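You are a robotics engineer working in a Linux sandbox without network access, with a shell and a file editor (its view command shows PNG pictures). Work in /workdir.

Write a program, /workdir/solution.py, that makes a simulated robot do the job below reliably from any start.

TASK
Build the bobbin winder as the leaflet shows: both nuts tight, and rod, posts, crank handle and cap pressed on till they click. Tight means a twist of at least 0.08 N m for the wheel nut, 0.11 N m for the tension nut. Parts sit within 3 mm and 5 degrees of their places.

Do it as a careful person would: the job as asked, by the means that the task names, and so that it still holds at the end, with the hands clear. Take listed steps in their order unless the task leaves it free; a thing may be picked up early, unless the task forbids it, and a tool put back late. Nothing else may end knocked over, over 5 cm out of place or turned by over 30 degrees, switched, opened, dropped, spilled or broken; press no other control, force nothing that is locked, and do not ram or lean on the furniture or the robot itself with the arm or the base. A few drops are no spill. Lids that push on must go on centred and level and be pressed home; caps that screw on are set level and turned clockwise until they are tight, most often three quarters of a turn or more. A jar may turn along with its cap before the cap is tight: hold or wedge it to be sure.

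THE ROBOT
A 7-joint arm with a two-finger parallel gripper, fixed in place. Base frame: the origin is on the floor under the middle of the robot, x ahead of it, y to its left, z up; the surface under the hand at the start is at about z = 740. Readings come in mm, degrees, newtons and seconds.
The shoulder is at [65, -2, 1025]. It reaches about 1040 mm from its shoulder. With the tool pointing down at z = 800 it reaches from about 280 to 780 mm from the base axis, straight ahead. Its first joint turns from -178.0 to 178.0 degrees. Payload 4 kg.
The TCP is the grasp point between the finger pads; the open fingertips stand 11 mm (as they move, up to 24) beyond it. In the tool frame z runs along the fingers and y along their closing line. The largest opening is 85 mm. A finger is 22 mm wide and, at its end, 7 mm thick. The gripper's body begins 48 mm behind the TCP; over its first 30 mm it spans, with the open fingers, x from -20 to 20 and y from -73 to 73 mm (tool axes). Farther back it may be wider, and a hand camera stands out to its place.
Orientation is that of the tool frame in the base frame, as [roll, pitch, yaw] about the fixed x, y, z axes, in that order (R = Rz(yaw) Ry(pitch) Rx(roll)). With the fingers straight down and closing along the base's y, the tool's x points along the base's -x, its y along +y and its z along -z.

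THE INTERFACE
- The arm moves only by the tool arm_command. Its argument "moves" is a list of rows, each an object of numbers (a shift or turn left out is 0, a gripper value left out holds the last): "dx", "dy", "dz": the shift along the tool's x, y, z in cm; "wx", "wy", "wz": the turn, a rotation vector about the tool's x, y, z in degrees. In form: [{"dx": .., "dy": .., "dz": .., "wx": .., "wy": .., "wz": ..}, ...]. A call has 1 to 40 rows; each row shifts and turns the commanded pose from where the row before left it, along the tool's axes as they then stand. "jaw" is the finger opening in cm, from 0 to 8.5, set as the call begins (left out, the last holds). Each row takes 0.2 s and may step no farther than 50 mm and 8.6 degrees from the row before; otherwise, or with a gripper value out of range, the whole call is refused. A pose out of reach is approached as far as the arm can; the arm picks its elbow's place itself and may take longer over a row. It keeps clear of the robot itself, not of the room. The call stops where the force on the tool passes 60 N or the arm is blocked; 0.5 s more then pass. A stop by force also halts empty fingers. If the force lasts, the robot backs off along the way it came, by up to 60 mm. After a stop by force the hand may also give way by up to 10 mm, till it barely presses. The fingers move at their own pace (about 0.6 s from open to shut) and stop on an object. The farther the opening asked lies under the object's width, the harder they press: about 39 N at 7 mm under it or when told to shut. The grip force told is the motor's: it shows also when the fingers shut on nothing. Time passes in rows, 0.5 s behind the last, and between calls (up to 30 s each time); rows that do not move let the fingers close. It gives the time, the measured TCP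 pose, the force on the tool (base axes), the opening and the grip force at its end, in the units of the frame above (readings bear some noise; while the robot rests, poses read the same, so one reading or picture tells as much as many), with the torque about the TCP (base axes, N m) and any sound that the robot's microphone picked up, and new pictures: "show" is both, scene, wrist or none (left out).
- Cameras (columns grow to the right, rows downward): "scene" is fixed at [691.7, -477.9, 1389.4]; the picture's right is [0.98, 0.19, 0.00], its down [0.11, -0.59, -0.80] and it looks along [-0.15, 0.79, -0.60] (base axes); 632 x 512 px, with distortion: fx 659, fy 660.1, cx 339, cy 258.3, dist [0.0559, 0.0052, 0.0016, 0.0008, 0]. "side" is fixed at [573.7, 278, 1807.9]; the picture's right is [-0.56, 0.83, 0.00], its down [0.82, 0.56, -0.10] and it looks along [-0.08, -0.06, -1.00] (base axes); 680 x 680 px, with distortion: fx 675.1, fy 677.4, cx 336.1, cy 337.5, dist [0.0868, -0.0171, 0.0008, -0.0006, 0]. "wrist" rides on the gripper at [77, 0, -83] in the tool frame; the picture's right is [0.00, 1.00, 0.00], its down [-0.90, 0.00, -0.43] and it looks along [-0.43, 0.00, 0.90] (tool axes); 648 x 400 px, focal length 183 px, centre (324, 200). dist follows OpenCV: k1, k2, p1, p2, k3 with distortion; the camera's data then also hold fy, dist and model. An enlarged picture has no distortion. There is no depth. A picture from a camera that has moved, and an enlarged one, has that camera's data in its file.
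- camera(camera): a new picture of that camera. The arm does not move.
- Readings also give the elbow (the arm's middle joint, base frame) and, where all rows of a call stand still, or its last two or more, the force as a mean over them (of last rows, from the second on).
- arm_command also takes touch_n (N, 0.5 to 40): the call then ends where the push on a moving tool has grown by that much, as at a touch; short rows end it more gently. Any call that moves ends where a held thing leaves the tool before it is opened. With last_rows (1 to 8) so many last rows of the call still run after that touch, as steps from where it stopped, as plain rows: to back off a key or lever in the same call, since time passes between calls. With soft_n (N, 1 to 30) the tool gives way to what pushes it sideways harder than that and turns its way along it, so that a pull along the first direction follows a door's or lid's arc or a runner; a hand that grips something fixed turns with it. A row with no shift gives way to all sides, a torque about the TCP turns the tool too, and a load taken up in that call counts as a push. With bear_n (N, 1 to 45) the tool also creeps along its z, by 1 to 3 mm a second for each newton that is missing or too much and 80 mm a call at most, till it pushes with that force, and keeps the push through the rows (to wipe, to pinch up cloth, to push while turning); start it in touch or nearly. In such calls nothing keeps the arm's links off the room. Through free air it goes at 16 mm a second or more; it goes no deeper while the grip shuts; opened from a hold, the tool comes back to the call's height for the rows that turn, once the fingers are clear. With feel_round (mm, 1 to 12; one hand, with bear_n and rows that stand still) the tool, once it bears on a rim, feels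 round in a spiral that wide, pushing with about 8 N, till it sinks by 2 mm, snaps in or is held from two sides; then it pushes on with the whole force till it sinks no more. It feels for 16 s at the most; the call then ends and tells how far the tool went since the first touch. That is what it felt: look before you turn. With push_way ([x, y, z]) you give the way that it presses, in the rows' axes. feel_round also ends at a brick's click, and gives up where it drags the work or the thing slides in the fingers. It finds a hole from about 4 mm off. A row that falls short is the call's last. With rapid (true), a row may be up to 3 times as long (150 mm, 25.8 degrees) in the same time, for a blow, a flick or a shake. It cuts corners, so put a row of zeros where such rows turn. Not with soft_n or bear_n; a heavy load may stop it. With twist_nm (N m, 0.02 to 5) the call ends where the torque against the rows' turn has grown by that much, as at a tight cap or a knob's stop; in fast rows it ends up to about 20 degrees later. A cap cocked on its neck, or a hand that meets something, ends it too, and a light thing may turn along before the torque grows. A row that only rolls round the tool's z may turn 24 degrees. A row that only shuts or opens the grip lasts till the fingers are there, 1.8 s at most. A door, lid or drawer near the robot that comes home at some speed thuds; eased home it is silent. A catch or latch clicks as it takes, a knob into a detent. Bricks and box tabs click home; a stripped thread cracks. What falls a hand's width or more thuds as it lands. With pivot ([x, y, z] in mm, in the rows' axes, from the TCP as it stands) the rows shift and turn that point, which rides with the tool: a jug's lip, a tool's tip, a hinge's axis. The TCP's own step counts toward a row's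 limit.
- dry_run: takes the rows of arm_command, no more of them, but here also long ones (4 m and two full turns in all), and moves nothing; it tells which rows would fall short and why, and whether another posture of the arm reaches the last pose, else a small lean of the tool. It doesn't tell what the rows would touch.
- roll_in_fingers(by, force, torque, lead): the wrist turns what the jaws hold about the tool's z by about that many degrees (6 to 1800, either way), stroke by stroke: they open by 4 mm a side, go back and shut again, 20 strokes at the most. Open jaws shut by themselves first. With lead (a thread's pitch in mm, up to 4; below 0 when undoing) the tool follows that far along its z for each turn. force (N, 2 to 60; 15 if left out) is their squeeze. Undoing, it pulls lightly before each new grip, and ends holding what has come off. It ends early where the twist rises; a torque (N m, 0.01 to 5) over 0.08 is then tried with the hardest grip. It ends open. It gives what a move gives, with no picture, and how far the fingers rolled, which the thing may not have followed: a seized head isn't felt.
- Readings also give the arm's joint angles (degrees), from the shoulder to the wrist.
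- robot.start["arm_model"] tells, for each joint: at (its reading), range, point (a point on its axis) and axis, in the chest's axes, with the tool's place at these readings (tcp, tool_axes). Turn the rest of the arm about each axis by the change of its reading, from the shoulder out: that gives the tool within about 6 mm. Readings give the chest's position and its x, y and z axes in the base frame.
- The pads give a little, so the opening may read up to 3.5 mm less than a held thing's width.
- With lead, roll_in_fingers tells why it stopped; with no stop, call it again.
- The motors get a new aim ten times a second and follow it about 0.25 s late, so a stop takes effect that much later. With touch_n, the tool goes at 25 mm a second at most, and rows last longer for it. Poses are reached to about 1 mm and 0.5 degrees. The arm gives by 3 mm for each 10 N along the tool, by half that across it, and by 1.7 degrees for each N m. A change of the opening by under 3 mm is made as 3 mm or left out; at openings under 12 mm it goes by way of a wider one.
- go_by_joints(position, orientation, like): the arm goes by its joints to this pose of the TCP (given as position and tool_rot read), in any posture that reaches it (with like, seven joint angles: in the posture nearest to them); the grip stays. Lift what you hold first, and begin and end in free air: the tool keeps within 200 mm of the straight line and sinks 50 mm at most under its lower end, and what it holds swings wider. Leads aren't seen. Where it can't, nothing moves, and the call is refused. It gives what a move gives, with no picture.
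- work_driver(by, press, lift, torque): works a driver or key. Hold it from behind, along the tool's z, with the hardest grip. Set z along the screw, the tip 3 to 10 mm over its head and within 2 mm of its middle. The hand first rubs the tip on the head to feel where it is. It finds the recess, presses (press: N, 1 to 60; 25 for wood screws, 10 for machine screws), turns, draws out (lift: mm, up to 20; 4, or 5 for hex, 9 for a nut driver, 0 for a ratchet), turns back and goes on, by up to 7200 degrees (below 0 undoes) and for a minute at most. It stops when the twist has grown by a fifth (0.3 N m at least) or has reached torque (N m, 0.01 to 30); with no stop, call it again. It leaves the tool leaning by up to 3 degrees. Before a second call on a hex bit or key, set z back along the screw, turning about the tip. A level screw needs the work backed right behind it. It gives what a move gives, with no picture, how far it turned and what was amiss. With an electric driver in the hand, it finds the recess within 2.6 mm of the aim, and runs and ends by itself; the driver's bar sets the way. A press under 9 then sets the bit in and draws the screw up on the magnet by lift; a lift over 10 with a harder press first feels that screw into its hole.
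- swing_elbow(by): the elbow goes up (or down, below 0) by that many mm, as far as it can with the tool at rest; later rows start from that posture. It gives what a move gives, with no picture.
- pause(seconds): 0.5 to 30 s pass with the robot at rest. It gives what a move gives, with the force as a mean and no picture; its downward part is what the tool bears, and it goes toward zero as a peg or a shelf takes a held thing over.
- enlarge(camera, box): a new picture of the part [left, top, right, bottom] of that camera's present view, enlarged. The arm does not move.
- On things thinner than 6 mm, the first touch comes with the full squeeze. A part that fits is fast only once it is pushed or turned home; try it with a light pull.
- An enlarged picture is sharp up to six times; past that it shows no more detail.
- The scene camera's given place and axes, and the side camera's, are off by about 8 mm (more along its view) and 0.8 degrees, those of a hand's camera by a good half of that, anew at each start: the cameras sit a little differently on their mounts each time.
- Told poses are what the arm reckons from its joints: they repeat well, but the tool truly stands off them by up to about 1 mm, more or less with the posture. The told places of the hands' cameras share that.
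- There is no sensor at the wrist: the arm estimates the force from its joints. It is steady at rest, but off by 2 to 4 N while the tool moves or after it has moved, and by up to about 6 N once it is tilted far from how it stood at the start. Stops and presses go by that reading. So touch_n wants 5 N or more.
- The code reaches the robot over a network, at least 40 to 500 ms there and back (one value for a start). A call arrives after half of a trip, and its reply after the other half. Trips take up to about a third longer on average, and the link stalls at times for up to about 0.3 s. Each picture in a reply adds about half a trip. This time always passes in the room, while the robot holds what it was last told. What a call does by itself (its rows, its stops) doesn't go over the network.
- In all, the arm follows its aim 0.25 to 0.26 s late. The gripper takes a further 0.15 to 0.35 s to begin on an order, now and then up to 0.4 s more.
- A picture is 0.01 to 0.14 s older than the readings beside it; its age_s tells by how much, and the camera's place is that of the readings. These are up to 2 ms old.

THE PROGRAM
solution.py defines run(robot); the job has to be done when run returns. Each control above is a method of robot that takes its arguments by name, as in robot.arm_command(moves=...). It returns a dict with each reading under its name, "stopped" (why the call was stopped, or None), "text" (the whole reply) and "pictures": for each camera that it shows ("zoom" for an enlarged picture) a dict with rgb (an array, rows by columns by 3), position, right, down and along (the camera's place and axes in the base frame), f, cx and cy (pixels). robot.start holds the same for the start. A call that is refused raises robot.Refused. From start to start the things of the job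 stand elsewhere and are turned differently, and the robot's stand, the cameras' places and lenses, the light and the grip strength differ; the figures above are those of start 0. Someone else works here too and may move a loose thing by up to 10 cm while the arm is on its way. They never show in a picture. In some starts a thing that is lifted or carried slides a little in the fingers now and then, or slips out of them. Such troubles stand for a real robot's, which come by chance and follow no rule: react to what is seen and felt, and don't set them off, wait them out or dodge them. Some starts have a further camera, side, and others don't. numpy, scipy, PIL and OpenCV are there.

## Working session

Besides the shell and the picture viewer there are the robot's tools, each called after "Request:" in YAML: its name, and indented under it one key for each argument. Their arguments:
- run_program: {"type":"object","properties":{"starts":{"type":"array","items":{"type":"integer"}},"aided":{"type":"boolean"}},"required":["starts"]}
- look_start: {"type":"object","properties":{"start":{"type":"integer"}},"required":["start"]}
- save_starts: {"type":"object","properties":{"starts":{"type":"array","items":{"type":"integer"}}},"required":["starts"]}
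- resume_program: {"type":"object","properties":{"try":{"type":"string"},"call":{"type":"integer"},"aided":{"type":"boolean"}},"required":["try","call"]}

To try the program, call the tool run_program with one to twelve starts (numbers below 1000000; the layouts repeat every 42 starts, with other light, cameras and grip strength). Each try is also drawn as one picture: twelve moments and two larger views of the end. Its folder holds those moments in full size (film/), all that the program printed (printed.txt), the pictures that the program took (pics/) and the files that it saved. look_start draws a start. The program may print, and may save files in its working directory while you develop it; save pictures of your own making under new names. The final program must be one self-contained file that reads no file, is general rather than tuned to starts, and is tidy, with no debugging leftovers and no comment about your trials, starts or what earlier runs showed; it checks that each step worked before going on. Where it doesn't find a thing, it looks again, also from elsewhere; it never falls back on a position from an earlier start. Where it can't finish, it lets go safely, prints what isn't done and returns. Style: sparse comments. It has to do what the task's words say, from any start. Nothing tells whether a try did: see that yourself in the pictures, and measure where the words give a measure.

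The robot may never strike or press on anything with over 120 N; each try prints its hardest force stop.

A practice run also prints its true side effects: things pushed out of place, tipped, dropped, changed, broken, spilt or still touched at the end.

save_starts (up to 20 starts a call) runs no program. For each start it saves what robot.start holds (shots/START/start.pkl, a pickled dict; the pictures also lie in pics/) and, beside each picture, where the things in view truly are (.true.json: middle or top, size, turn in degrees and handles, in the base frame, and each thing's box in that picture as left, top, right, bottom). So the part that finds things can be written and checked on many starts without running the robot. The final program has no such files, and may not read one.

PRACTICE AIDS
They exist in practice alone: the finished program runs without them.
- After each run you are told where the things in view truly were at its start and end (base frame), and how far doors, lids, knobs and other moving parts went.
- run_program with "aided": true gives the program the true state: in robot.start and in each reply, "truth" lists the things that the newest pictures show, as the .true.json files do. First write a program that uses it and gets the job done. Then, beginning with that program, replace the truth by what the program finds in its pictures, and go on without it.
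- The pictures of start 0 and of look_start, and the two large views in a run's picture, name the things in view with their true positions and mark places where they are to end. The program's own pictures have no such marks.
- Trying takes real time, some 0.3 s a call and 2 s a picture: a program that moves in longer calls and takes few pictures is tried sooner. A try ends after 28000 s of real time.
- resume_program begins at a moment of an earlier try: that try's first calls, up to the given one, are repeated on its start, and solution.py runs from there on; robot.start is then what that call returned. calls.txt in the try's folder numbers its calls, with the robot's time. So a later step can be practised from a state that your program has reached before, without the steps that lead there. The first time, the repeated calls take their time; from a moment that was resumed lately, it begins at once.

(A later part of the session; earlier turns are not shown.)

View /workdir/dev/leaf.png

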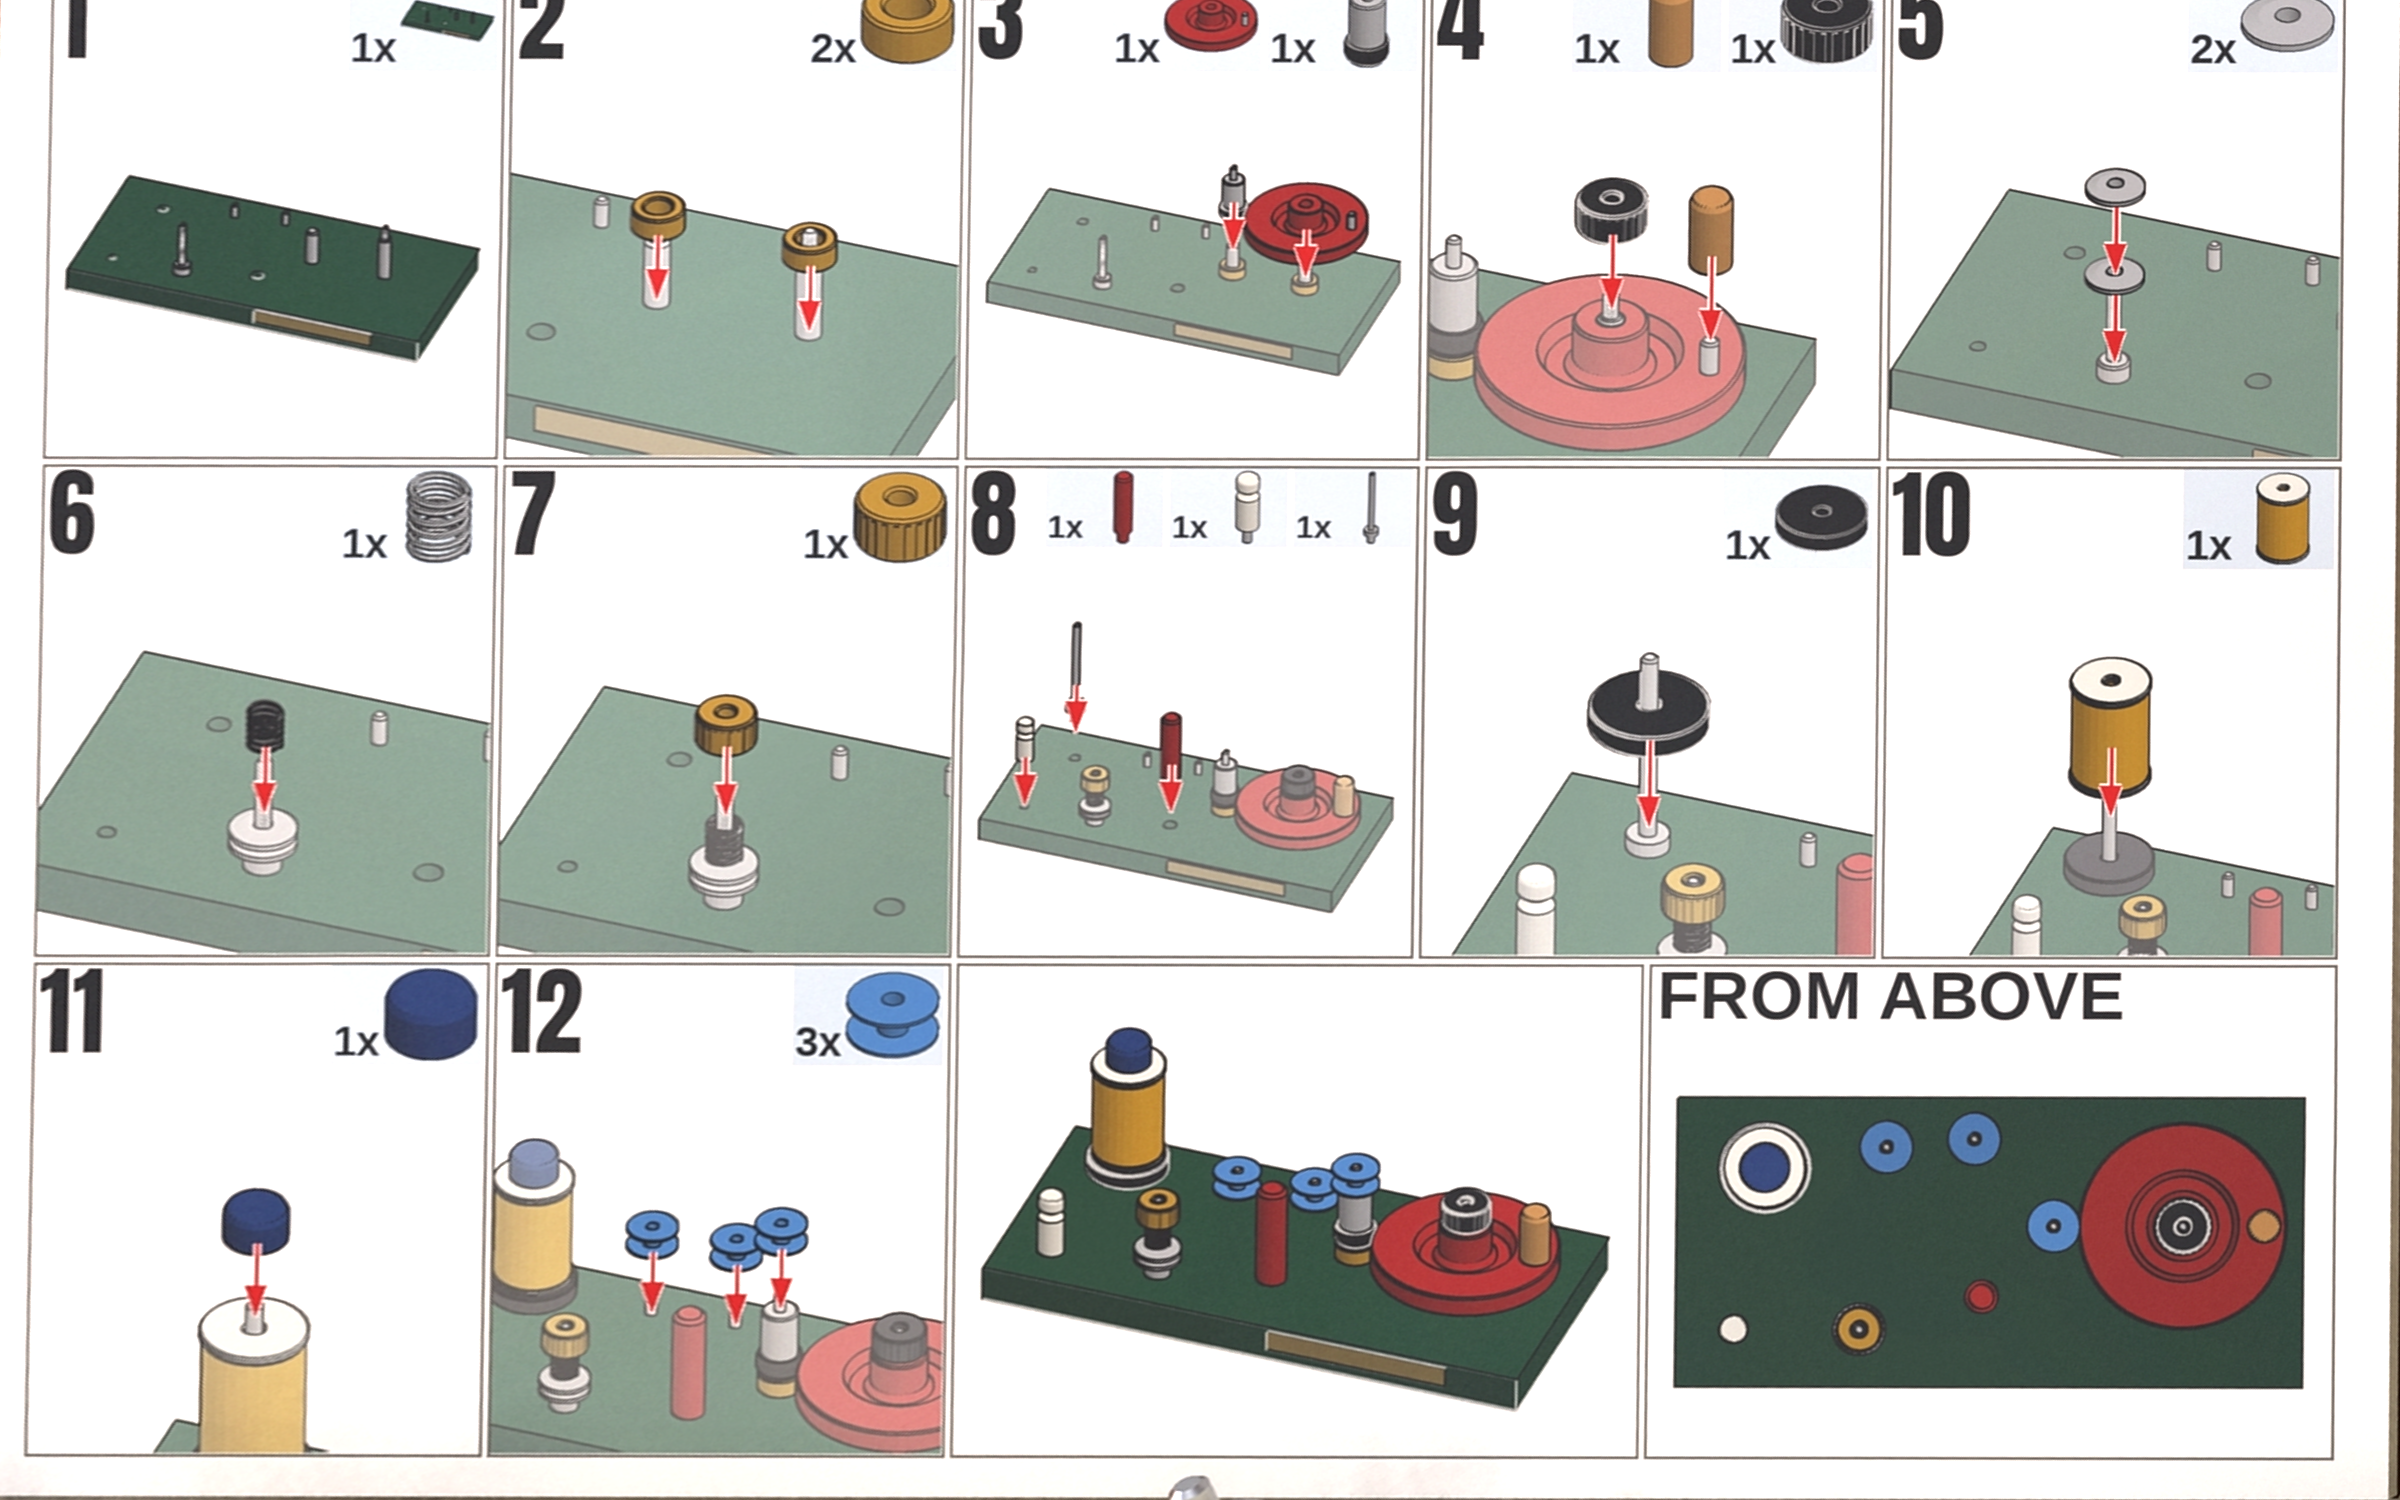

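```bash
cd /workdir && cat > dev/stat.py <<'EOF'
import json,glob,pickle,numpy as np
from collections import defaultdict
for i in range(20):
    s=pickle.load(open(f'shots/{i}/start.pkl','rb'))
    th={}
    for f in glob.glob(f'shots/{i}/pics/*.true.json'):
        for t in json.load(open(f))['things']:
            th[(t['name'],tuple(t['centre']))]=t
    b=[t for t in th.values() if t['name']=='winder base'][0]
    print(i,list(s['pictures']),'tcp',s['position'],s['tool_rot'][2],'base',b['centre'],b['yaw'],b['size'],'n',len(th),'scene',s['pictures']['scene']['position'],round(s['pictures']['scene']['f']))
    print('    tilt:',[(t['name'],t['tilt']) for t in th.values() if t['tilt']>0],'r',int(min(np.hypot(*t['centre'][:2]) for t in th.values())),int(max(np.hypot(*t['centre'][:2]) for t in th.values())))
    if i==0: S=defaultdict(set)
    for t in th.values(): S[t['name']].add((tuple(t['size']),tuple(t['foot_top_z'])))
for k,v in S.items(): print(k,v)
EOF
python3 dev/stat.py
```

```text
0 ['scene', 'wrist', 'side'] tcp [203.4, 409.6, 1021.4] -179.8 base [506.0, 265.0, 775.0] -44.0 [300.0, 140.0, 70.0] n 16 scene [ 691.7 -477.9 1389.4] 659
    tilt: [('crank handle', 90)] r 414 843
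1 ['scene', 'wrist', 'side'] tcp [391.8, -347.0, 1024.6] -180.0 base [251.0, -392.0, 775.0] -135.0 [300.0, 140.0, 70.0] n 16 scene [-665.8 -483.6 1739.4] 717
    tilt: [('crank handle', 90)] r 275 812
2 ['scene', 'wrist', 'side'] tcp [274.1, 365.9, 1066.1] -180.0 base [591.0, 266.0, 775.0] 158.0 [300.0, 140.0, 70.0] n 16 scene [-197.5  329.  1584.3] 670
    tilt: [('brass collar', 180), ('crank handle', 90)] r 433 940
3 ['scene', 'wrist', 'side'] tcp [447.4, 130.6, 1009.3] 180.0 base [542.0, -177.0, 775.0] 96.0 [300.0, 140.0, 70.0] n 16 scene [-145.9 -641.7 1364.9] 662
    tilt: [('crank handle', 90), ('tension nut', 90)] r 309 696
4 ['scene', 'wrist', 'side'] tcp [440.5, 192.2, 1075.1] -180.0 base [553.0, 254.0, 775.0] -47.0 [300.0, 140.0, 70.0] n 16 scene [-231.8  454.1 1530.8] 640
    tilt: [('wheel nut', 90), ('crank handle', 90)] r 370 918
5 ['scene', 'wrist', 'side'] tcp [111.8, 445.7, 1028.7] -179.9 base [500.0, 171.0, 775.0] 128.0 [300.0, 140.0, 70.0] n 16 scene [ 425.3 -582.1 1456. ] 601
    tilt: [('wheel nut', 90), ('crank handle', 90)] r 331 816
6 ['scene', 'wrist', 'side'] tcp [309.8, -340.0, 1066.7] -179.9 base [455.0, -150.0, 775.0] -90.0 [300.0, 140.0, 70.0] n 16 scene [-128.4  467.2 1437. ] 642
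    tilt: [('crank handle', 90)] r 277 709
7 ['scene', 'wrist', 'side'] tcp [453.6, 75.8, 1062.8] -180.0 base [463.0, 251.0, 775.0] -45.0 [300.0, 140.0, 70.0] n 16 scene [ 758.1 -470.  1361.8] 709
    tilt: [('metal bobbin', 90), ('crank handle', 90), ('tension nut', 180)] r 372 810
8 ['scene', 'wrist', 'side'] tcp [240.0, 389.8, 1054.9] 180.0 base [502.0, 200.0, 775.0] -37.0 [300.0, 140.0, 70.0] n 16 scene [ 868.5 -486.4 1406.2] 605
    tilt: [('crank handle', 90)] r 365 865
9 ['scene', 'wrist', 'side'] tcp [432.8, 146.3, 1007.8] 180.0 base [420.0, -145.0, 775.0] -168.0 [300.0, 140.0, 70.0] n 16 scene [  40.3 -701.9 1475.4] 633
    tilt: [('crank handle', 90)] r 273 675
10 ['scene', 'wrist', 'side'] tcp [520.1, 262.4, 983.9] -179.9 base [499.0, 216.0, 775.0] -45.0 [300.0, 140.0, 70.0] n 16 scene [ 538.4 -514.5 1498.3] 611
    tilt: [('tyred spindle', 95), ('crank handle', 90)] r 318 784
11 ['scene', 'wrist', 'side'] tcp [147.5, 346.2, 1091.9] -180.0 base [482.0, 227.0, 775.0] 75.0 [300.0, 140.0, 70.0] n 16 scene [ 678.2 -541.5 1359.5] 583
    tilt: [('crank handle', 90)] r 323 787
12 ['scene', 'wrist', 'side'] tcp [415.8, -196.8, 1078.2] -179.9 base [413.0, -207.0, 775.0] -89.0 [300.0, 140.0, 70.0] n 16 scene [  98.5  398.5 1610.1] 623
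    tilt: [('wheel nut', 180), ('crank handle', 90)] r 290 775
13 ['scene', 'wrist', 'side'] tcp [354.3, 293.1, 1022.7] 180.0 base [500.0, 207.0, 775.0] 48.0 [300.0, 140.0, 70.0] n 16 scene [ 507.  -406.8 1593.6] 618
    tilt: [('crank handle', 90)] r 359 780
14 ['scene', 'wrist', 'side'] tcp [399.9, 160.6, 1020.6] -179.9 base [469.0, -195.0, 775.0] -80.0 [300.0, 140.0, 70.0] n 16 scene [ -33.8  514.5 1426.5] 685
    tilt: [('crank handle', 90)] r 290 776
15 ['scene', 'wrist', 'side'] tcp [501.5, 41.0, 1074.2] -179.9 base [558.0, -175.0, 775.0] 74.0 [300.0, 140.0, 70.0] n 16 scene [  22.9  826.9 1653.9] 717
    tilt: [('crank handle', 90)] r 352 711
16 ['scene', 'wrist', 'side'] tcp [448.0, 106.6, 1081.9] 179.9 base [557.0, 235.0, 775.0] 153.0 [300.0, 140.0, 70.0] n 16 scene [-433.6  443.3 1842.5] 717
    tilt: [('tension spring', 90), ('crank handle', 90)] r 362 803
17 ['scene', 'wrist', 'side'] tcp [434.2, -121.3, 1080.9] 180.0 base [411.0, -284.0, 775.0] -97.0 [300.0, 140.0, 70.0] n 16 scene [  56.8  384.5 1469.5] 617
    tilt: [('metal bobbin', 90), ('crank handle', 90), ('tension nut', 90)] r 339 906
18 ['scene', 'wrist', 'side'] tcp [444.8, -116.6, 1074.1] -179.9 base [368.0, -33.0, 775.0] 2.0 [300.0, 140.0, 70.0] n 16 scene [ -12.3  458.8 1526.5] 575
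    tilt: [('wheel nut', 180), ('crank handle', 90)] r 250 617
19 ['scene', 'wrist', 'side'] tcp [474.7, 135.8, 1065.0] -180.0 base [446.0, 308.0, 775.0] -43.0 [300.0, 140.0, 70.0] n 16 scene [-298.3  446.5 1516.3] 564
    tilt: [('crank handle', 90)] r 381 751
winder base {((300.0, 140.0, 70.0), (740.0, 810.0))}
brass collar {((21.0, 21.0, 10.0), (740.0, 750.0)), ((21.0, 21.0, 10.0), (756.0, 766.0))}
drive wheel {((100.0, 100.0, 26.0), (740.0, 766.0))}
tyred spindle {((23.0, 23.0, 48.0), (740.0, 788.0)), ((23.0, 23.0, 48.0), (756.0, 804.0)), ((23.0, 23.0, 48.0), (734.0, 766.0))}
tension disc {((25.0, 25.0, 5.0), (764.0, 769.0))}
tension spring {((14.0, 14.0, 16.0), (756.0, 772.0)), ((14.0, 14.0, 16.0), (740.0, 756.0)), ((14.0, 14.0, 16.0), (737.0, 755.0))}
spool seat {((44.0, 44.0, 9.0), (740.0, 749.0))}
large spool {((40.0, 40.0, 58.0), (740.0, 798.0))}
metal bobbin {((25.0, 25.0, 11.0), (735.0, 768.0)), ((25.0, 25.0, 11.0), (756.0, 767.0)), ((25.0, 25.0, 11.0), (740.0, 751.0))}
wheel nut {((26.0, 26.0, 13.0), (740.0, 753.0)), ((26.0, 26.0, 13.0), (756.0, 769.0)), ((26.0, 26.0, 13.0), (735.0, 769.0))}
crank handle {((16.0, 16.0, 32.0), (740.0, 756.0))}
tension nut {((22.0, 22.0, 13.0), (756.0, 769.0)), ((22.0, 22.0, 13.0), (736.0, 765.0)), ((22.0, 22.0, 13.0), (740.0, 753.0))}
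```

```bash
cd /workdir && cat > dev/ortho.py <<'EOF'
import pickle,cv2,numpy as np
def proj(p,P):
    d=P-np.array(p['position']);z=d@np.array(p['along']);x=d@np.array(p['right'])/z;y=d@np.array(p['down'])/z
    if 'dist' in p:
        k1,k2,p1,p2,k3=p['dist'];r=x*x+y*y;q=1+k1*r+k2*r*r+k3*r**3
        x,y=x*q+2*p1*x*y+p2*(r+2*x*x),y*q+p1*(r+2*y*y)+2*p2*x*y
    return np.stack([p['cx']+p['f']*x,p['cy']+p.get('fy',p['f'])*y],-1)
ims=[]
for i in range(20):
    s=pickle.load(open(f'shots/{i}/start.pkl','rb'))
    p=s['pictures']['side']
    print(i,p['position'],p['along'],p['f'],p['rgb'].shape,s['pictures']['wrist']['f'],s['arm_model']['point'][1],s['chest position'],s['joint angles'])
    im=p['rgb'][:,:,::-1].copy()
    cv2.putText(im,str(i),(10,40),0,1.2,(255,255,255),2)
    ims.append(cv2.resize(im,(500,500),interpolation=cv2.INTER_AREA))
cv2.imwrite('dev/m1.png',np.vstack([np.hstack(ims[k*4:k*4+4]) for k in range(3)]))
cv2.imwrite('dev/m2.png',np.vstack([np.hstack(ims[k*4:k*4+4]) for k in range(3,5)]))
EOF
python3 dev/ortho.py
```

```text
0 [ 573.7  278.  1807.9] [-0.0815 -0.0554 -0.9951] 675.1 (680, 680, 3) 183.3 [65.1, -1.8, 0.0] [-0.1, 0.2, 1024.9] [70.4, 18.5, -0.1, 88.8, 0.0, 72.7, 109.6]
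1 [ 103.6 -707.3 2117. ] [ 0.1245  0.2261 -0.9661] 892.7 (680, 680, 3) 183.3 [56.9, -4.4, 0.0] [0.0, 0.1, 1024.9] [-34.9, 24.7, 18.0, 79.6, -7.6, 76.8, -127.0]
2 [ 302.4  -89.3 1841.2] [ 0.2274  0.2806 -0.9325] 750.4 (680, 680, 3) 183.3 [64.6, -2.8, 0.0] [0.1, 0.0, 1024.6] [59.0, 15.8, -0.6, 84.2, 0.1, 80.1, 120.4]
3 [ 395.3 -249.1 1810.5] [ 0.0051  0.1275 -0.9918] 678.4 (680, 680, 3) 183.3 [58.4, -5.1, 0.0] [0.0, -0.0, 1024.9] [-17.1, 23.0, -50.3, 93.7, 18.5, 71.9, 143.3]
4 [ 340.8  443.6 1833.2] [ 0.0906 -0.1509 -0.9844] 675.1 (680, 680, 3) 183.3 [59.6, -5.4, 0.0] [0.1, 0.0, 1024.7] [-3.8, 21.4, -45.0, 81.2, 15.0, 83.6, 139.1]
5 [ 169.9  896.1 1455.6] [ 0.3006 -0.6792 -0.6696] 647.0 (680, 680, 3) 183.3 [65.3, -0.7, 0.0] [-0.1, 0.1, 1024.8] [82.3, 20.1, -1.5, 84.9, 0.6, 74.8, 96.3]
6 [ 217.2 -111.5 1840.6] [ 0.2269 -0.0483 -0.9727] 577.7 (680, 680, 3) 183.3 [55.7, -3.2, 0.0] [0.0, 0.1, 1024.8] [-53.6, 15.5, 0.5, 84.4, -0.1, 80.2, -125.9]
7 [ 237.1  138.7 1805. ] [ 0.231   0.1481 -0.9616] 750.1 (680, 680, 3) 183.3 [57.1, -4.5, 0.0] [-0.2, 0.2, 1024.6] [-33.2, 24.2, -65.2, 87.4, 22.0, 82.5, 147.1]
8 [ 344.7   13.7 1816.5] [ 0.1275  0.1679 -0.9775] 615.0 (680, 680, 3) 183.3 [64.9, -2.3, 0.0] [-0.1, -0.1, 1024.7] [64.9, 16.7, -0.1, 84.9, 0.0, 78.3, 114.9]
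9 [ 332.4 -119.  1799.6] [ 0.0534 -0.0576 -0.9969] 579.6 (680, 680, 3) 183.3 [58.6, -5.2, 0.0] [0.0, 0.0, 1024.7] [-15.1, 21.9, -50.5, 95.4, 17.7, 71.0, 140.8]
10 [ 124.1  347.6 1784.2] [ 0.212  -0.1441 -0.9666] 727.6 (680, 680, 3) 183.3 [61.3, -5.2, 0.0] [0.1, 0.1, 1024.7] [14.3, 35.6, -28.0, 72.5, 16.5, 75.7, 138.2]
11 [ 257.4   47.5 1803. ] [ 0.18    0.1535 -0.9716] 662.9 (680, 680, 3) 183.3 [65.2, -1.4, 0.0] [0.0, 0.1, 1024.9] [75.5, 6.2, -0.1, 91.4, 0.0, 82.4, 104.4]
12 [ 523.2  -14.9 1812.3] [-0.0832 -0.1137 -0.99  ] 721.8 (680, 680, 3) 183.3 [59.8, -5.4, 0.0] [-0.0, 0.1, 1024.8] [-1.7, 14.2, 36.1, 86.4, -8.4, 82.0, -141.8]
13 [  76.3  138.3 1801.2] [ 0.3322  0.0866 -0.9392] 570.0 (680, 680, 3) 183.3 [63.6, -4.0, 0.0] [0.2, 0.0, 1024.9] [42.4, 16.1, -3.2, 91.9, 1.0, 71.9, 134.2]
14 [ 202.5 -157.4 1829. ] [ 0.2434  0.0346 -0.9693] 697.8 (680, 680, 3) 183.3 [59.0, -5.3, 0.0] [-0.1, 0.1, 1024.9] [-11.0, 16.3, -46.4, 97.8, 12.4, 71.3, 141.7]
15 [ 390.1 -518.7 2116.1] [-0.0102  0.3045 -0.9524] 850.3 (680, 680, 3) 183.3 [57.2, -4.6, 0.0] [-0.1, 0.1, 1024.8] [-31.6, 29.4, -61.9, 77.9, 25.7, 87.5, 151.9]
16 [ 400.   285.5 1840.7] [ 0.0667 -0.0694 -0.9954] 580.5 (680, 680, 3) 183.3 [63.3, 4.2, 0.0] [-0.1, -0.1, 1024.9] [141.6, -38.2, 85.1, 87.3, 38.2, 95.0, 126.1]
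17 [ 491.2 -153.9 1831.3] [-0.0724 -0.0978 -0.9926] 566.5 (680, 680, 3) 183.3 [61.2, -5.2, 0.0] [-0.1, -0.2, 1025.0] [12.7, 12.4, 39.2, 88.4, -7.9, 82.0, -153.0]
18 [ 145.7 -360.4 1724.7] [ 0.2058  0.2118 -0.9554] 647.4 (680, 680, 3) 183.3 [59.8, -5.4, 0.0] [-0.1, -0.0, 1024.7] [-2.6, 12.7, 18.5, 87.3, -4.0, 80.8, -158.6]
19 [ -97.   196.1 2090.9] [ 0.3086  0.0814 -0.9477] 860.3 (680, 680, 3) 183.3 [58.2, -5.1, 0.0] [-0.1, -0.0, 1024.9] [-19.7, 28.5, -61.7, 80.6, 24.9, 85.4, 139.1]
```

View /workdir/dev/m1.png

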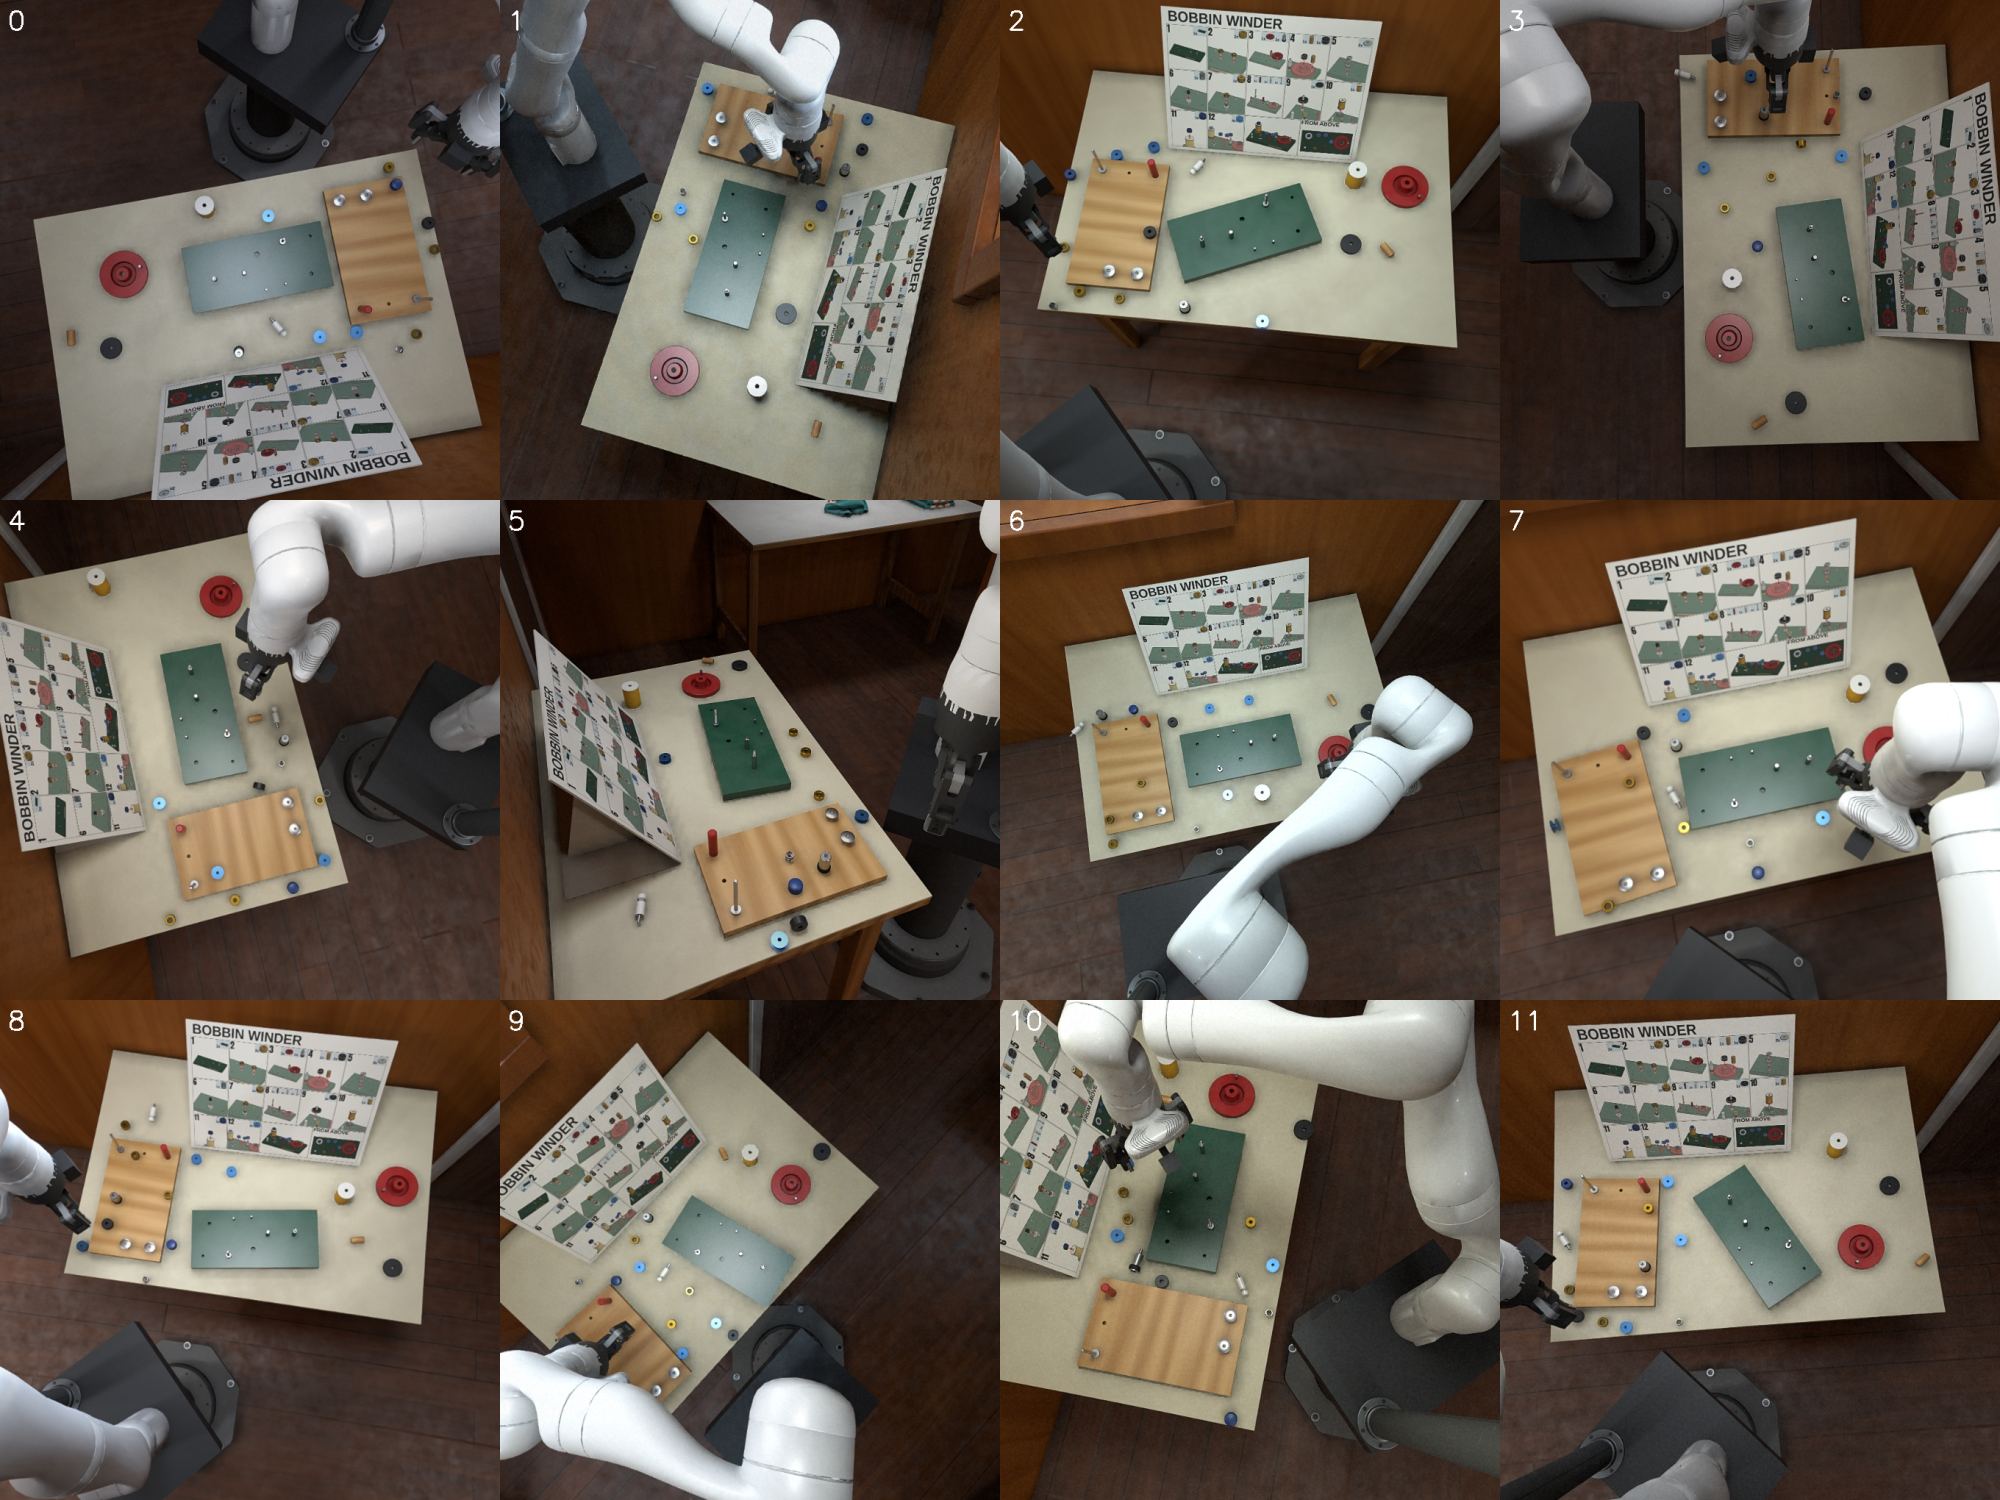

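View /workdir/dev/m2.png

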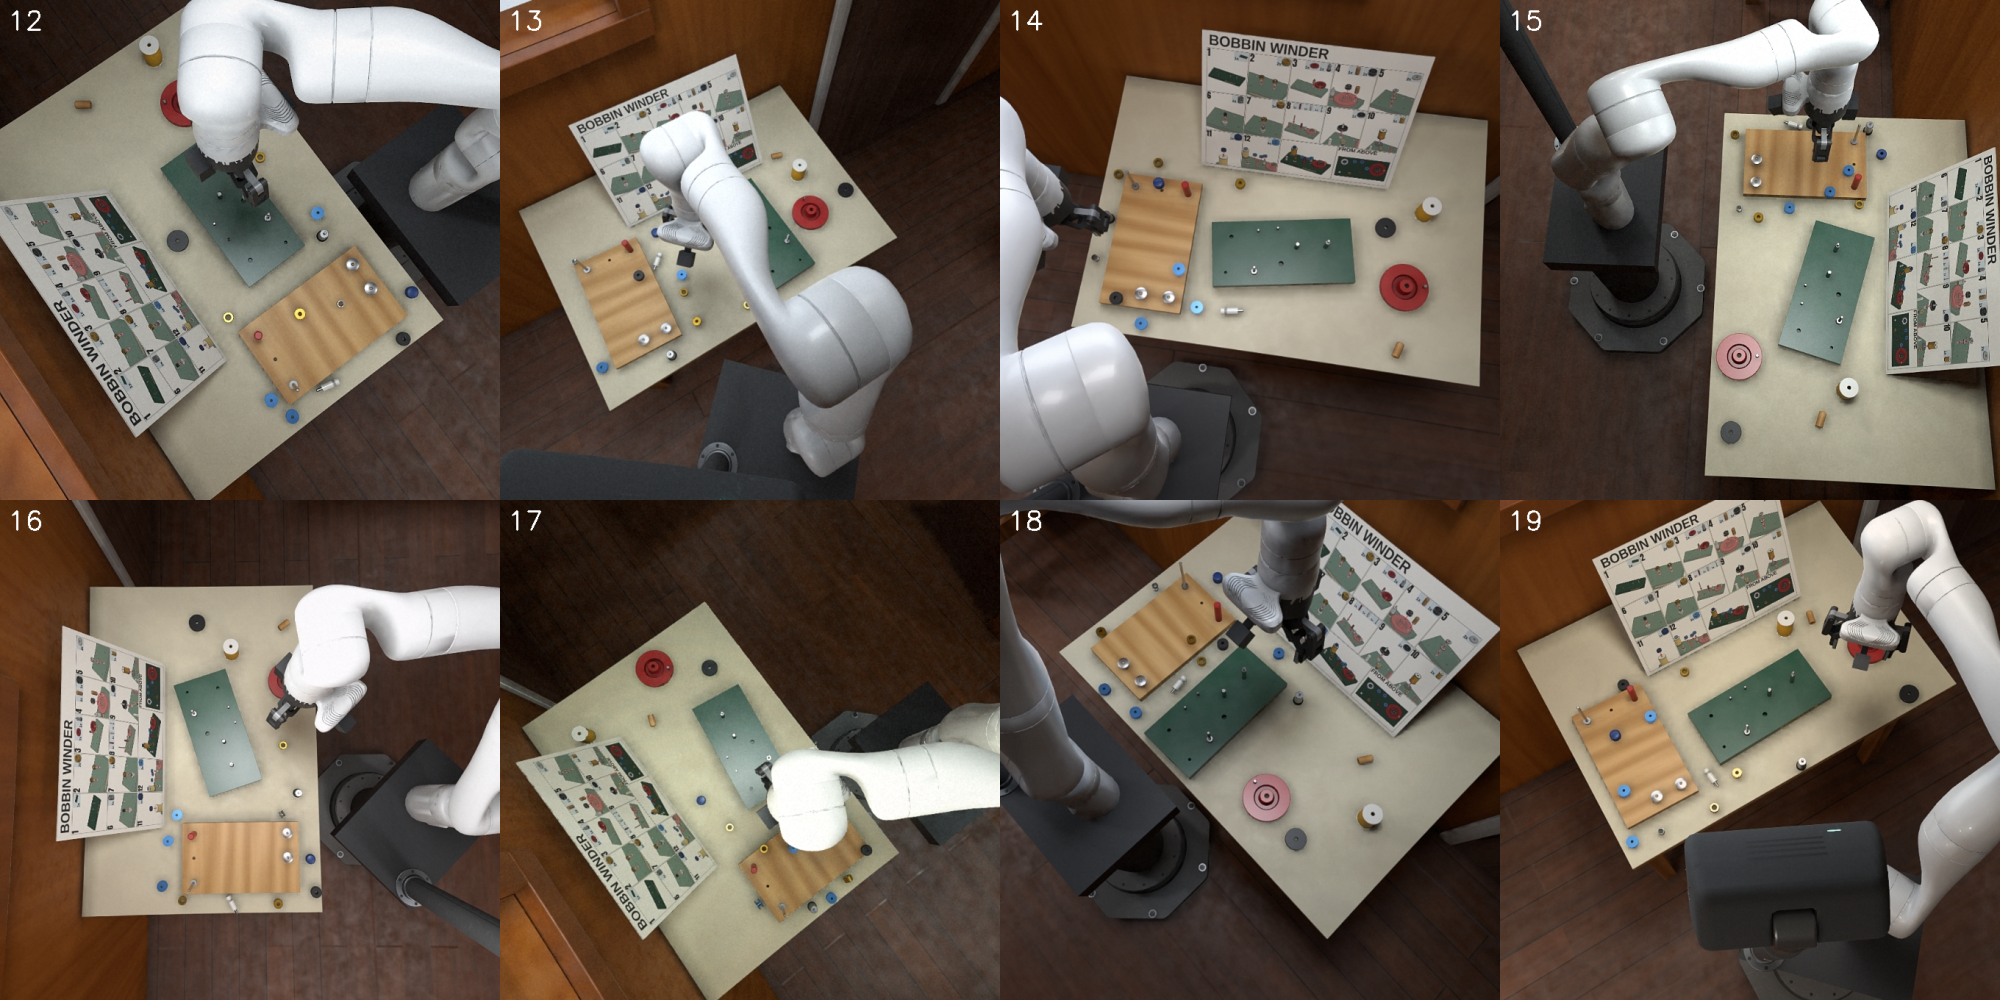

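```bash
cd /workdir && cat > solution.py <<'EOF'
import numpy as np, os, time, sys, pickle
from scipy.spatial.transform import Rotation as Ro
def pose(r): return np.array(r['position']), Ro.from_euler('xyz', r['tool_rot'], degrees=True).as_matrix()
def down(yaw, tilt=0):
    return Ro.from_euler('z',yaw,degrees=True).as_matrix()@np.diag([-1.,1,-1])@Ro.from_euler('y',tilt,degrees=True).as_matrix()
class A:
    def __init__(s,robot): s.r=robot; s.last=robot.start
    def go(s,p,R,**k):
        p0,R0=pose(s.last); p=np.array(p,float)
        w=Ro.from_matrix(R0.T@R).as_rotvec()
        n=max(1,int(np.ceil(max(np.linalg.norm(p-p0)/35,np.degrees(np.linalg.norm(w))/8))))
        rows=[]
        for i in range(n):
            Ri=R0@Ro.from_rotvec(w*i/n).as_matrix()
            d=Ri.T@(p-p0)/n/10; ww=np.degrees(w)/n
            rows.append(dict(dx=d[0],dy=d[1],dz=d[2],wx=ww[0],wy=ww[1],wz=ww[2]))
        t=time.time()
        s.last=s.r.arm_command(moves=rows,**k)
        print('go',p,'->',s.last['position'],s.last['tool_rot'],s.last['stopped'],s.last['ft_force'],s.last['joint angles'],'t',s.last['t'],round(time.time()-t,2))
def run(robot):
    print(os.getcwd(), os.listdir('.'), os.path.exists('/workdir/dev'), sys.version, os.cpu_count())
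    a=A(robot)
    d=robot.dry_run(moves=[dict(dx=-10),dict(dx=-90)]); print(d)
    a.go([506,265,950],down(45)); print(a.last['text'])
    a.last=robot.pause(seconds=0.5); print(a.last['text'])
    a.go([506,265,950],down(45))
    a.go([506,265,950],down(45))
    t=time.time(); r=robot.camera(camera='wrist'); print(time.time()-t, r.keys(), r['text'])
    t=time.time(); r=robot.enlarge(camera='wrist',box=[162,50,486,250]); print(time.time()-t,{k:v for k,v in r['pictures']['zoom'].items() if k!='rgb'})
    r=robot.enlarge(camera='wrist',box=[270,130,378,197]); print({k:(v if k!='rgb' else v.shape) for k,v in r['pictures']['zoom'].items()})
    r=robot.enlarge(camera='wrist',box=[270,130,370,230]); print({k:(v if k!='rgb' else v.shape) for k,v in r['pictures']['zoom'].items()})
    for p,y,t in (([506,265,900],0,0),([506,265,900],90,0),([506,265,900],135,10),([506,265,880],-45,-15),([506,265,850],45,-20),([506,265,860],45,25)):
        a.go(p,down(y,t)); a.last=robot.pause(seconds=0.5)
        robot.enlarge(camera='wrist',box=[142,30,506,255])
    for p,y in (([350,470,880],45),([350,470,880],135),([350,470,880],-30)):
        a.go(p,down(y)); a.last=robot.pause(seconds=0.5)
        robot.enlarge(camera='wrist',box=[142,30,506,255])
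    for j in (8.5,6,4,2.5,1.2,0):
        a.last=robot.arm_command(moves=[{}],jaw=j,show='wrist'); print(a.last['text'])
    r=robot.go_by_joints(position=[450,200,950],orientation=[180,0,-135]); print(r['text'])
EOF
```

```text
(no output)
```

Request:
run_program:
  starts: [0]
  aided: true

```text
start 0: the program ran to its end; ended at 54 s after 43 calls; force stops 0; side effects: none; picture: runs/004_start0/film.png
truly, at the start (base frame, mm): winder base middle [506.0, 265.0, 775.0], turned -44.0 degrees; brass collar middle [433.0, 618.0, 745.0], turned -44.0 degrees; brass collar middle [261.0, 555.0, 745.0], turned -46.0 degrees; drive wheel middle [676.0, 40.0, 753.0], turned 147.0 degrees; tyred spindle middle [672.0, 332.0, 764.0], turned -86.0 degrees; tension disc middle [250.0, 371.0, 766.0], turned -45.0 degrees; tension disc middle [291.0, 330.0, 766.0], turned -45.0 degrees; tension spring middle [480.0, 605.0, 748.0], turned 87.0 degrees; spool seat middle [815.0, 108.0, 744.0], turned 121.0 degrees; large spool middle [465.0, 104.0, 769.0], turned 38.0 degrees; metal bobbin middle [552.0, 455.0, 745.0], turned -151.0 degrees; metal bobbin middle [401.0, 223.0, 745.0], turned 117.0 degrees; metal bobbin middle [501.0, 513.0, 745.0], turned -55.0 degrees; wheel nut middle [221.0, 514.0, 746.0], turned 57.0 degrees; crank handle middle [843.0, 28.0, 748.0], turned 40.0 degrees; tension nut middle [167.0, 379.0, 746.0], turned -67.0 degrees
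truly, at the end (base frame, mm): winder base middle [506.0, 265.0, 775.0], turned -44.0 degrees; brass collar middle [433.0, 618.0, 745.0], turned -44.0 degrees; brass collar middle [261.0, 555.0, 745.0], turned -46.0 degrees; drive wheel middle [676.0, 40.0, 753.0], turned 147.0 degrees; tyred spindle middle [672.0, 332.0, 764.0], turned -86.0 degrees; tension disc middle [250.0, 371.0, 766.0], turned -45.0 degrees; tension disc middle [291.0, 330.0, 766.0], turned -45.0 degrees; tension spring middle [480.0, 605.0, 748.0], turned 87.0 degrees; spool seat middle [815.0, 108.0, 744.0], turned 121.0 degrees; large spool middle [465.0, 104.0, 769.0], turned 38.0 degrees; metal bobbin middle [552.0, 455.0, 745.0], turned -151.0 degrees; metal bobbin middle [401.0, 223.0, 745.0], turned 117.0 degrees; metal bobbin middle [501.0, 513.0, 745.0], turned -55.0 degrees; wheel nut middle [221.0, 514.0, 746.0], turned 57.0 degrees; crank handle middle [843.0, 28.0, 748.0], turned 40.0 degrees; tension nut middle [167.0, 379.0, 746.0], turned -67.0 degrees
79.9, 0.1, 150.2]
ft_force: [0.9, 1.4, -1.0]
mean force: [0.99, 1.5, -1.0]
moment: [-0.29, 0.33, 0.17]
grip_width: 60.0
gripper_force: 0.1
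joint angles: [26.3, 71.7, -89.1, 76.0, 72.0, 93.7, 47.5]
elbow: [422.0, 165.0, 1162.7]
joints allow a turn about the tool's z of: [300.0, -130.0]
chest position: [-0.1, 0.2, 1024.9]
chest axes: [[1.0, 0.0, 0.0], [0.0, 1.0, 0.0], [0.0, 0.0, 1.0]]
t: 44.5
position: [350.5, 470.1, 879.4]
tool_rot: [-179.9, 0.1, 150.2]
ft_force: [1.1, 1.3, -0.9]
mean force: [1.01, 1.5, -1.03]
moment: [-0.28, 0.36, 0.17]
grip_width: 40.0
gripper_force: 0.0
joint angles: [26.3, 71.7, -89.1, 76.0, 72.0, 93.7, 47.5]
elbow: [422.0, 165.0, 1162.7]
joints allow a turn about the tool's z of: [300.0, -130.0]
chest position: [-0.1, 0.2, 1024.9]
chest axes: [[1.0, 0.0, 0.0], [0.0, 1.0, 0.0], [0.0, 0.0, 1.0]]
t: 45.7
position: [350.5, 470.1, 879.5]
tool_rot: [-179.9, 0.1, 150.2]
ft_force: [1.0, 1.5, -1.0]
mean force: [0.98, 1.5, -1.03]
moment: [-0.31, 0.36, 0.17]
grip_width: 25.2
gripper_force: 0.1
joint angles: [26.3, 71.7, -89.1, 76.0, 72.0, 93.7, 47.5]
elbow: [422.0, 165.0, 1162.7]
joints allow a turn about the tool's z of: [300.0, -130.0]
chest position: [-0.1, 0.2, 1024.9]
chest axes: [[1.0, 0.0, 0.0], [0.0, 1.0, 0.0], [0.0, 0.0, 1.0]]
t: 46.9
position: [350.5, 470.1, 879.4]
tool_rot: [-179.9, 0.1, 150.2]
ft_force: [0.9, 1.6, -1.1]
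mean force: [1.0, 1.49, -1.03]
moment: [-0.32, 0.35, 0.19]
grip_width: 12.0
gripper_force: 0.0
joint angles: [26.3, 71.7, -89.1, 76.0, 72.0, 93.7, 47.5]
elbow: [422.0, 165.0, 1162.7]
joints allow a turn about the tool's z of: [300.0, -130.0]
chest position: [-0.1, 0.2, 1024.9]
chest axes: [[1.0, 0.0, 0.0], [0.0, 1.0, 0.0], [0.0, 0.0, 1.0]]
t: 48.1
position: [350.5, 470.1, 879.5]
tool_rot: [-179.9, 0.1, 150.2]
ft_force: [0.9, 1.5, -1.1]
mean force: [1.01, 1.49, -1.03]
moment: [-0.3, 0.34, 0.18]
grip_width: 0.0
gripper_force: 29.1
joint angles: [26.3, 71.7, -89.1, 76.0, 72.0, 93.7, 47.5]
elbow: [422.0, 165.0, 1162.7]
joints allow a turn about the tool's z of: [300.0, -130.0]
chest position: [-0.1, 0.2, 1024.9]
chest axes: [[1.0, 0.0, 0.0], [0.0, 1.0, 0.0], [0.0, 0.0, 1.0]]
t: 53.9
position: [449.5, 200.4, 949.8]
tool_rot: [180.0, 0.2, -135.2]
ft_force: [-0.1, 1.8, -0.1]
moment: [-0.24, 0.16, 0.11]
grip_width: 0.0
gripper_force: 29.2
joint angles: [-16.5, 54.5, -89.0, 94.9, 54.8, 86.1, 147.9]
elbow: [382.1, -107.1, 1274.2]
chest position: [-0.1, 0.2, 1024.9]
chest axes: [[1.0, 0.0, 0.0], [0.0, 1.0, 0.0], [0.0, 0.0, 1.0]]
```

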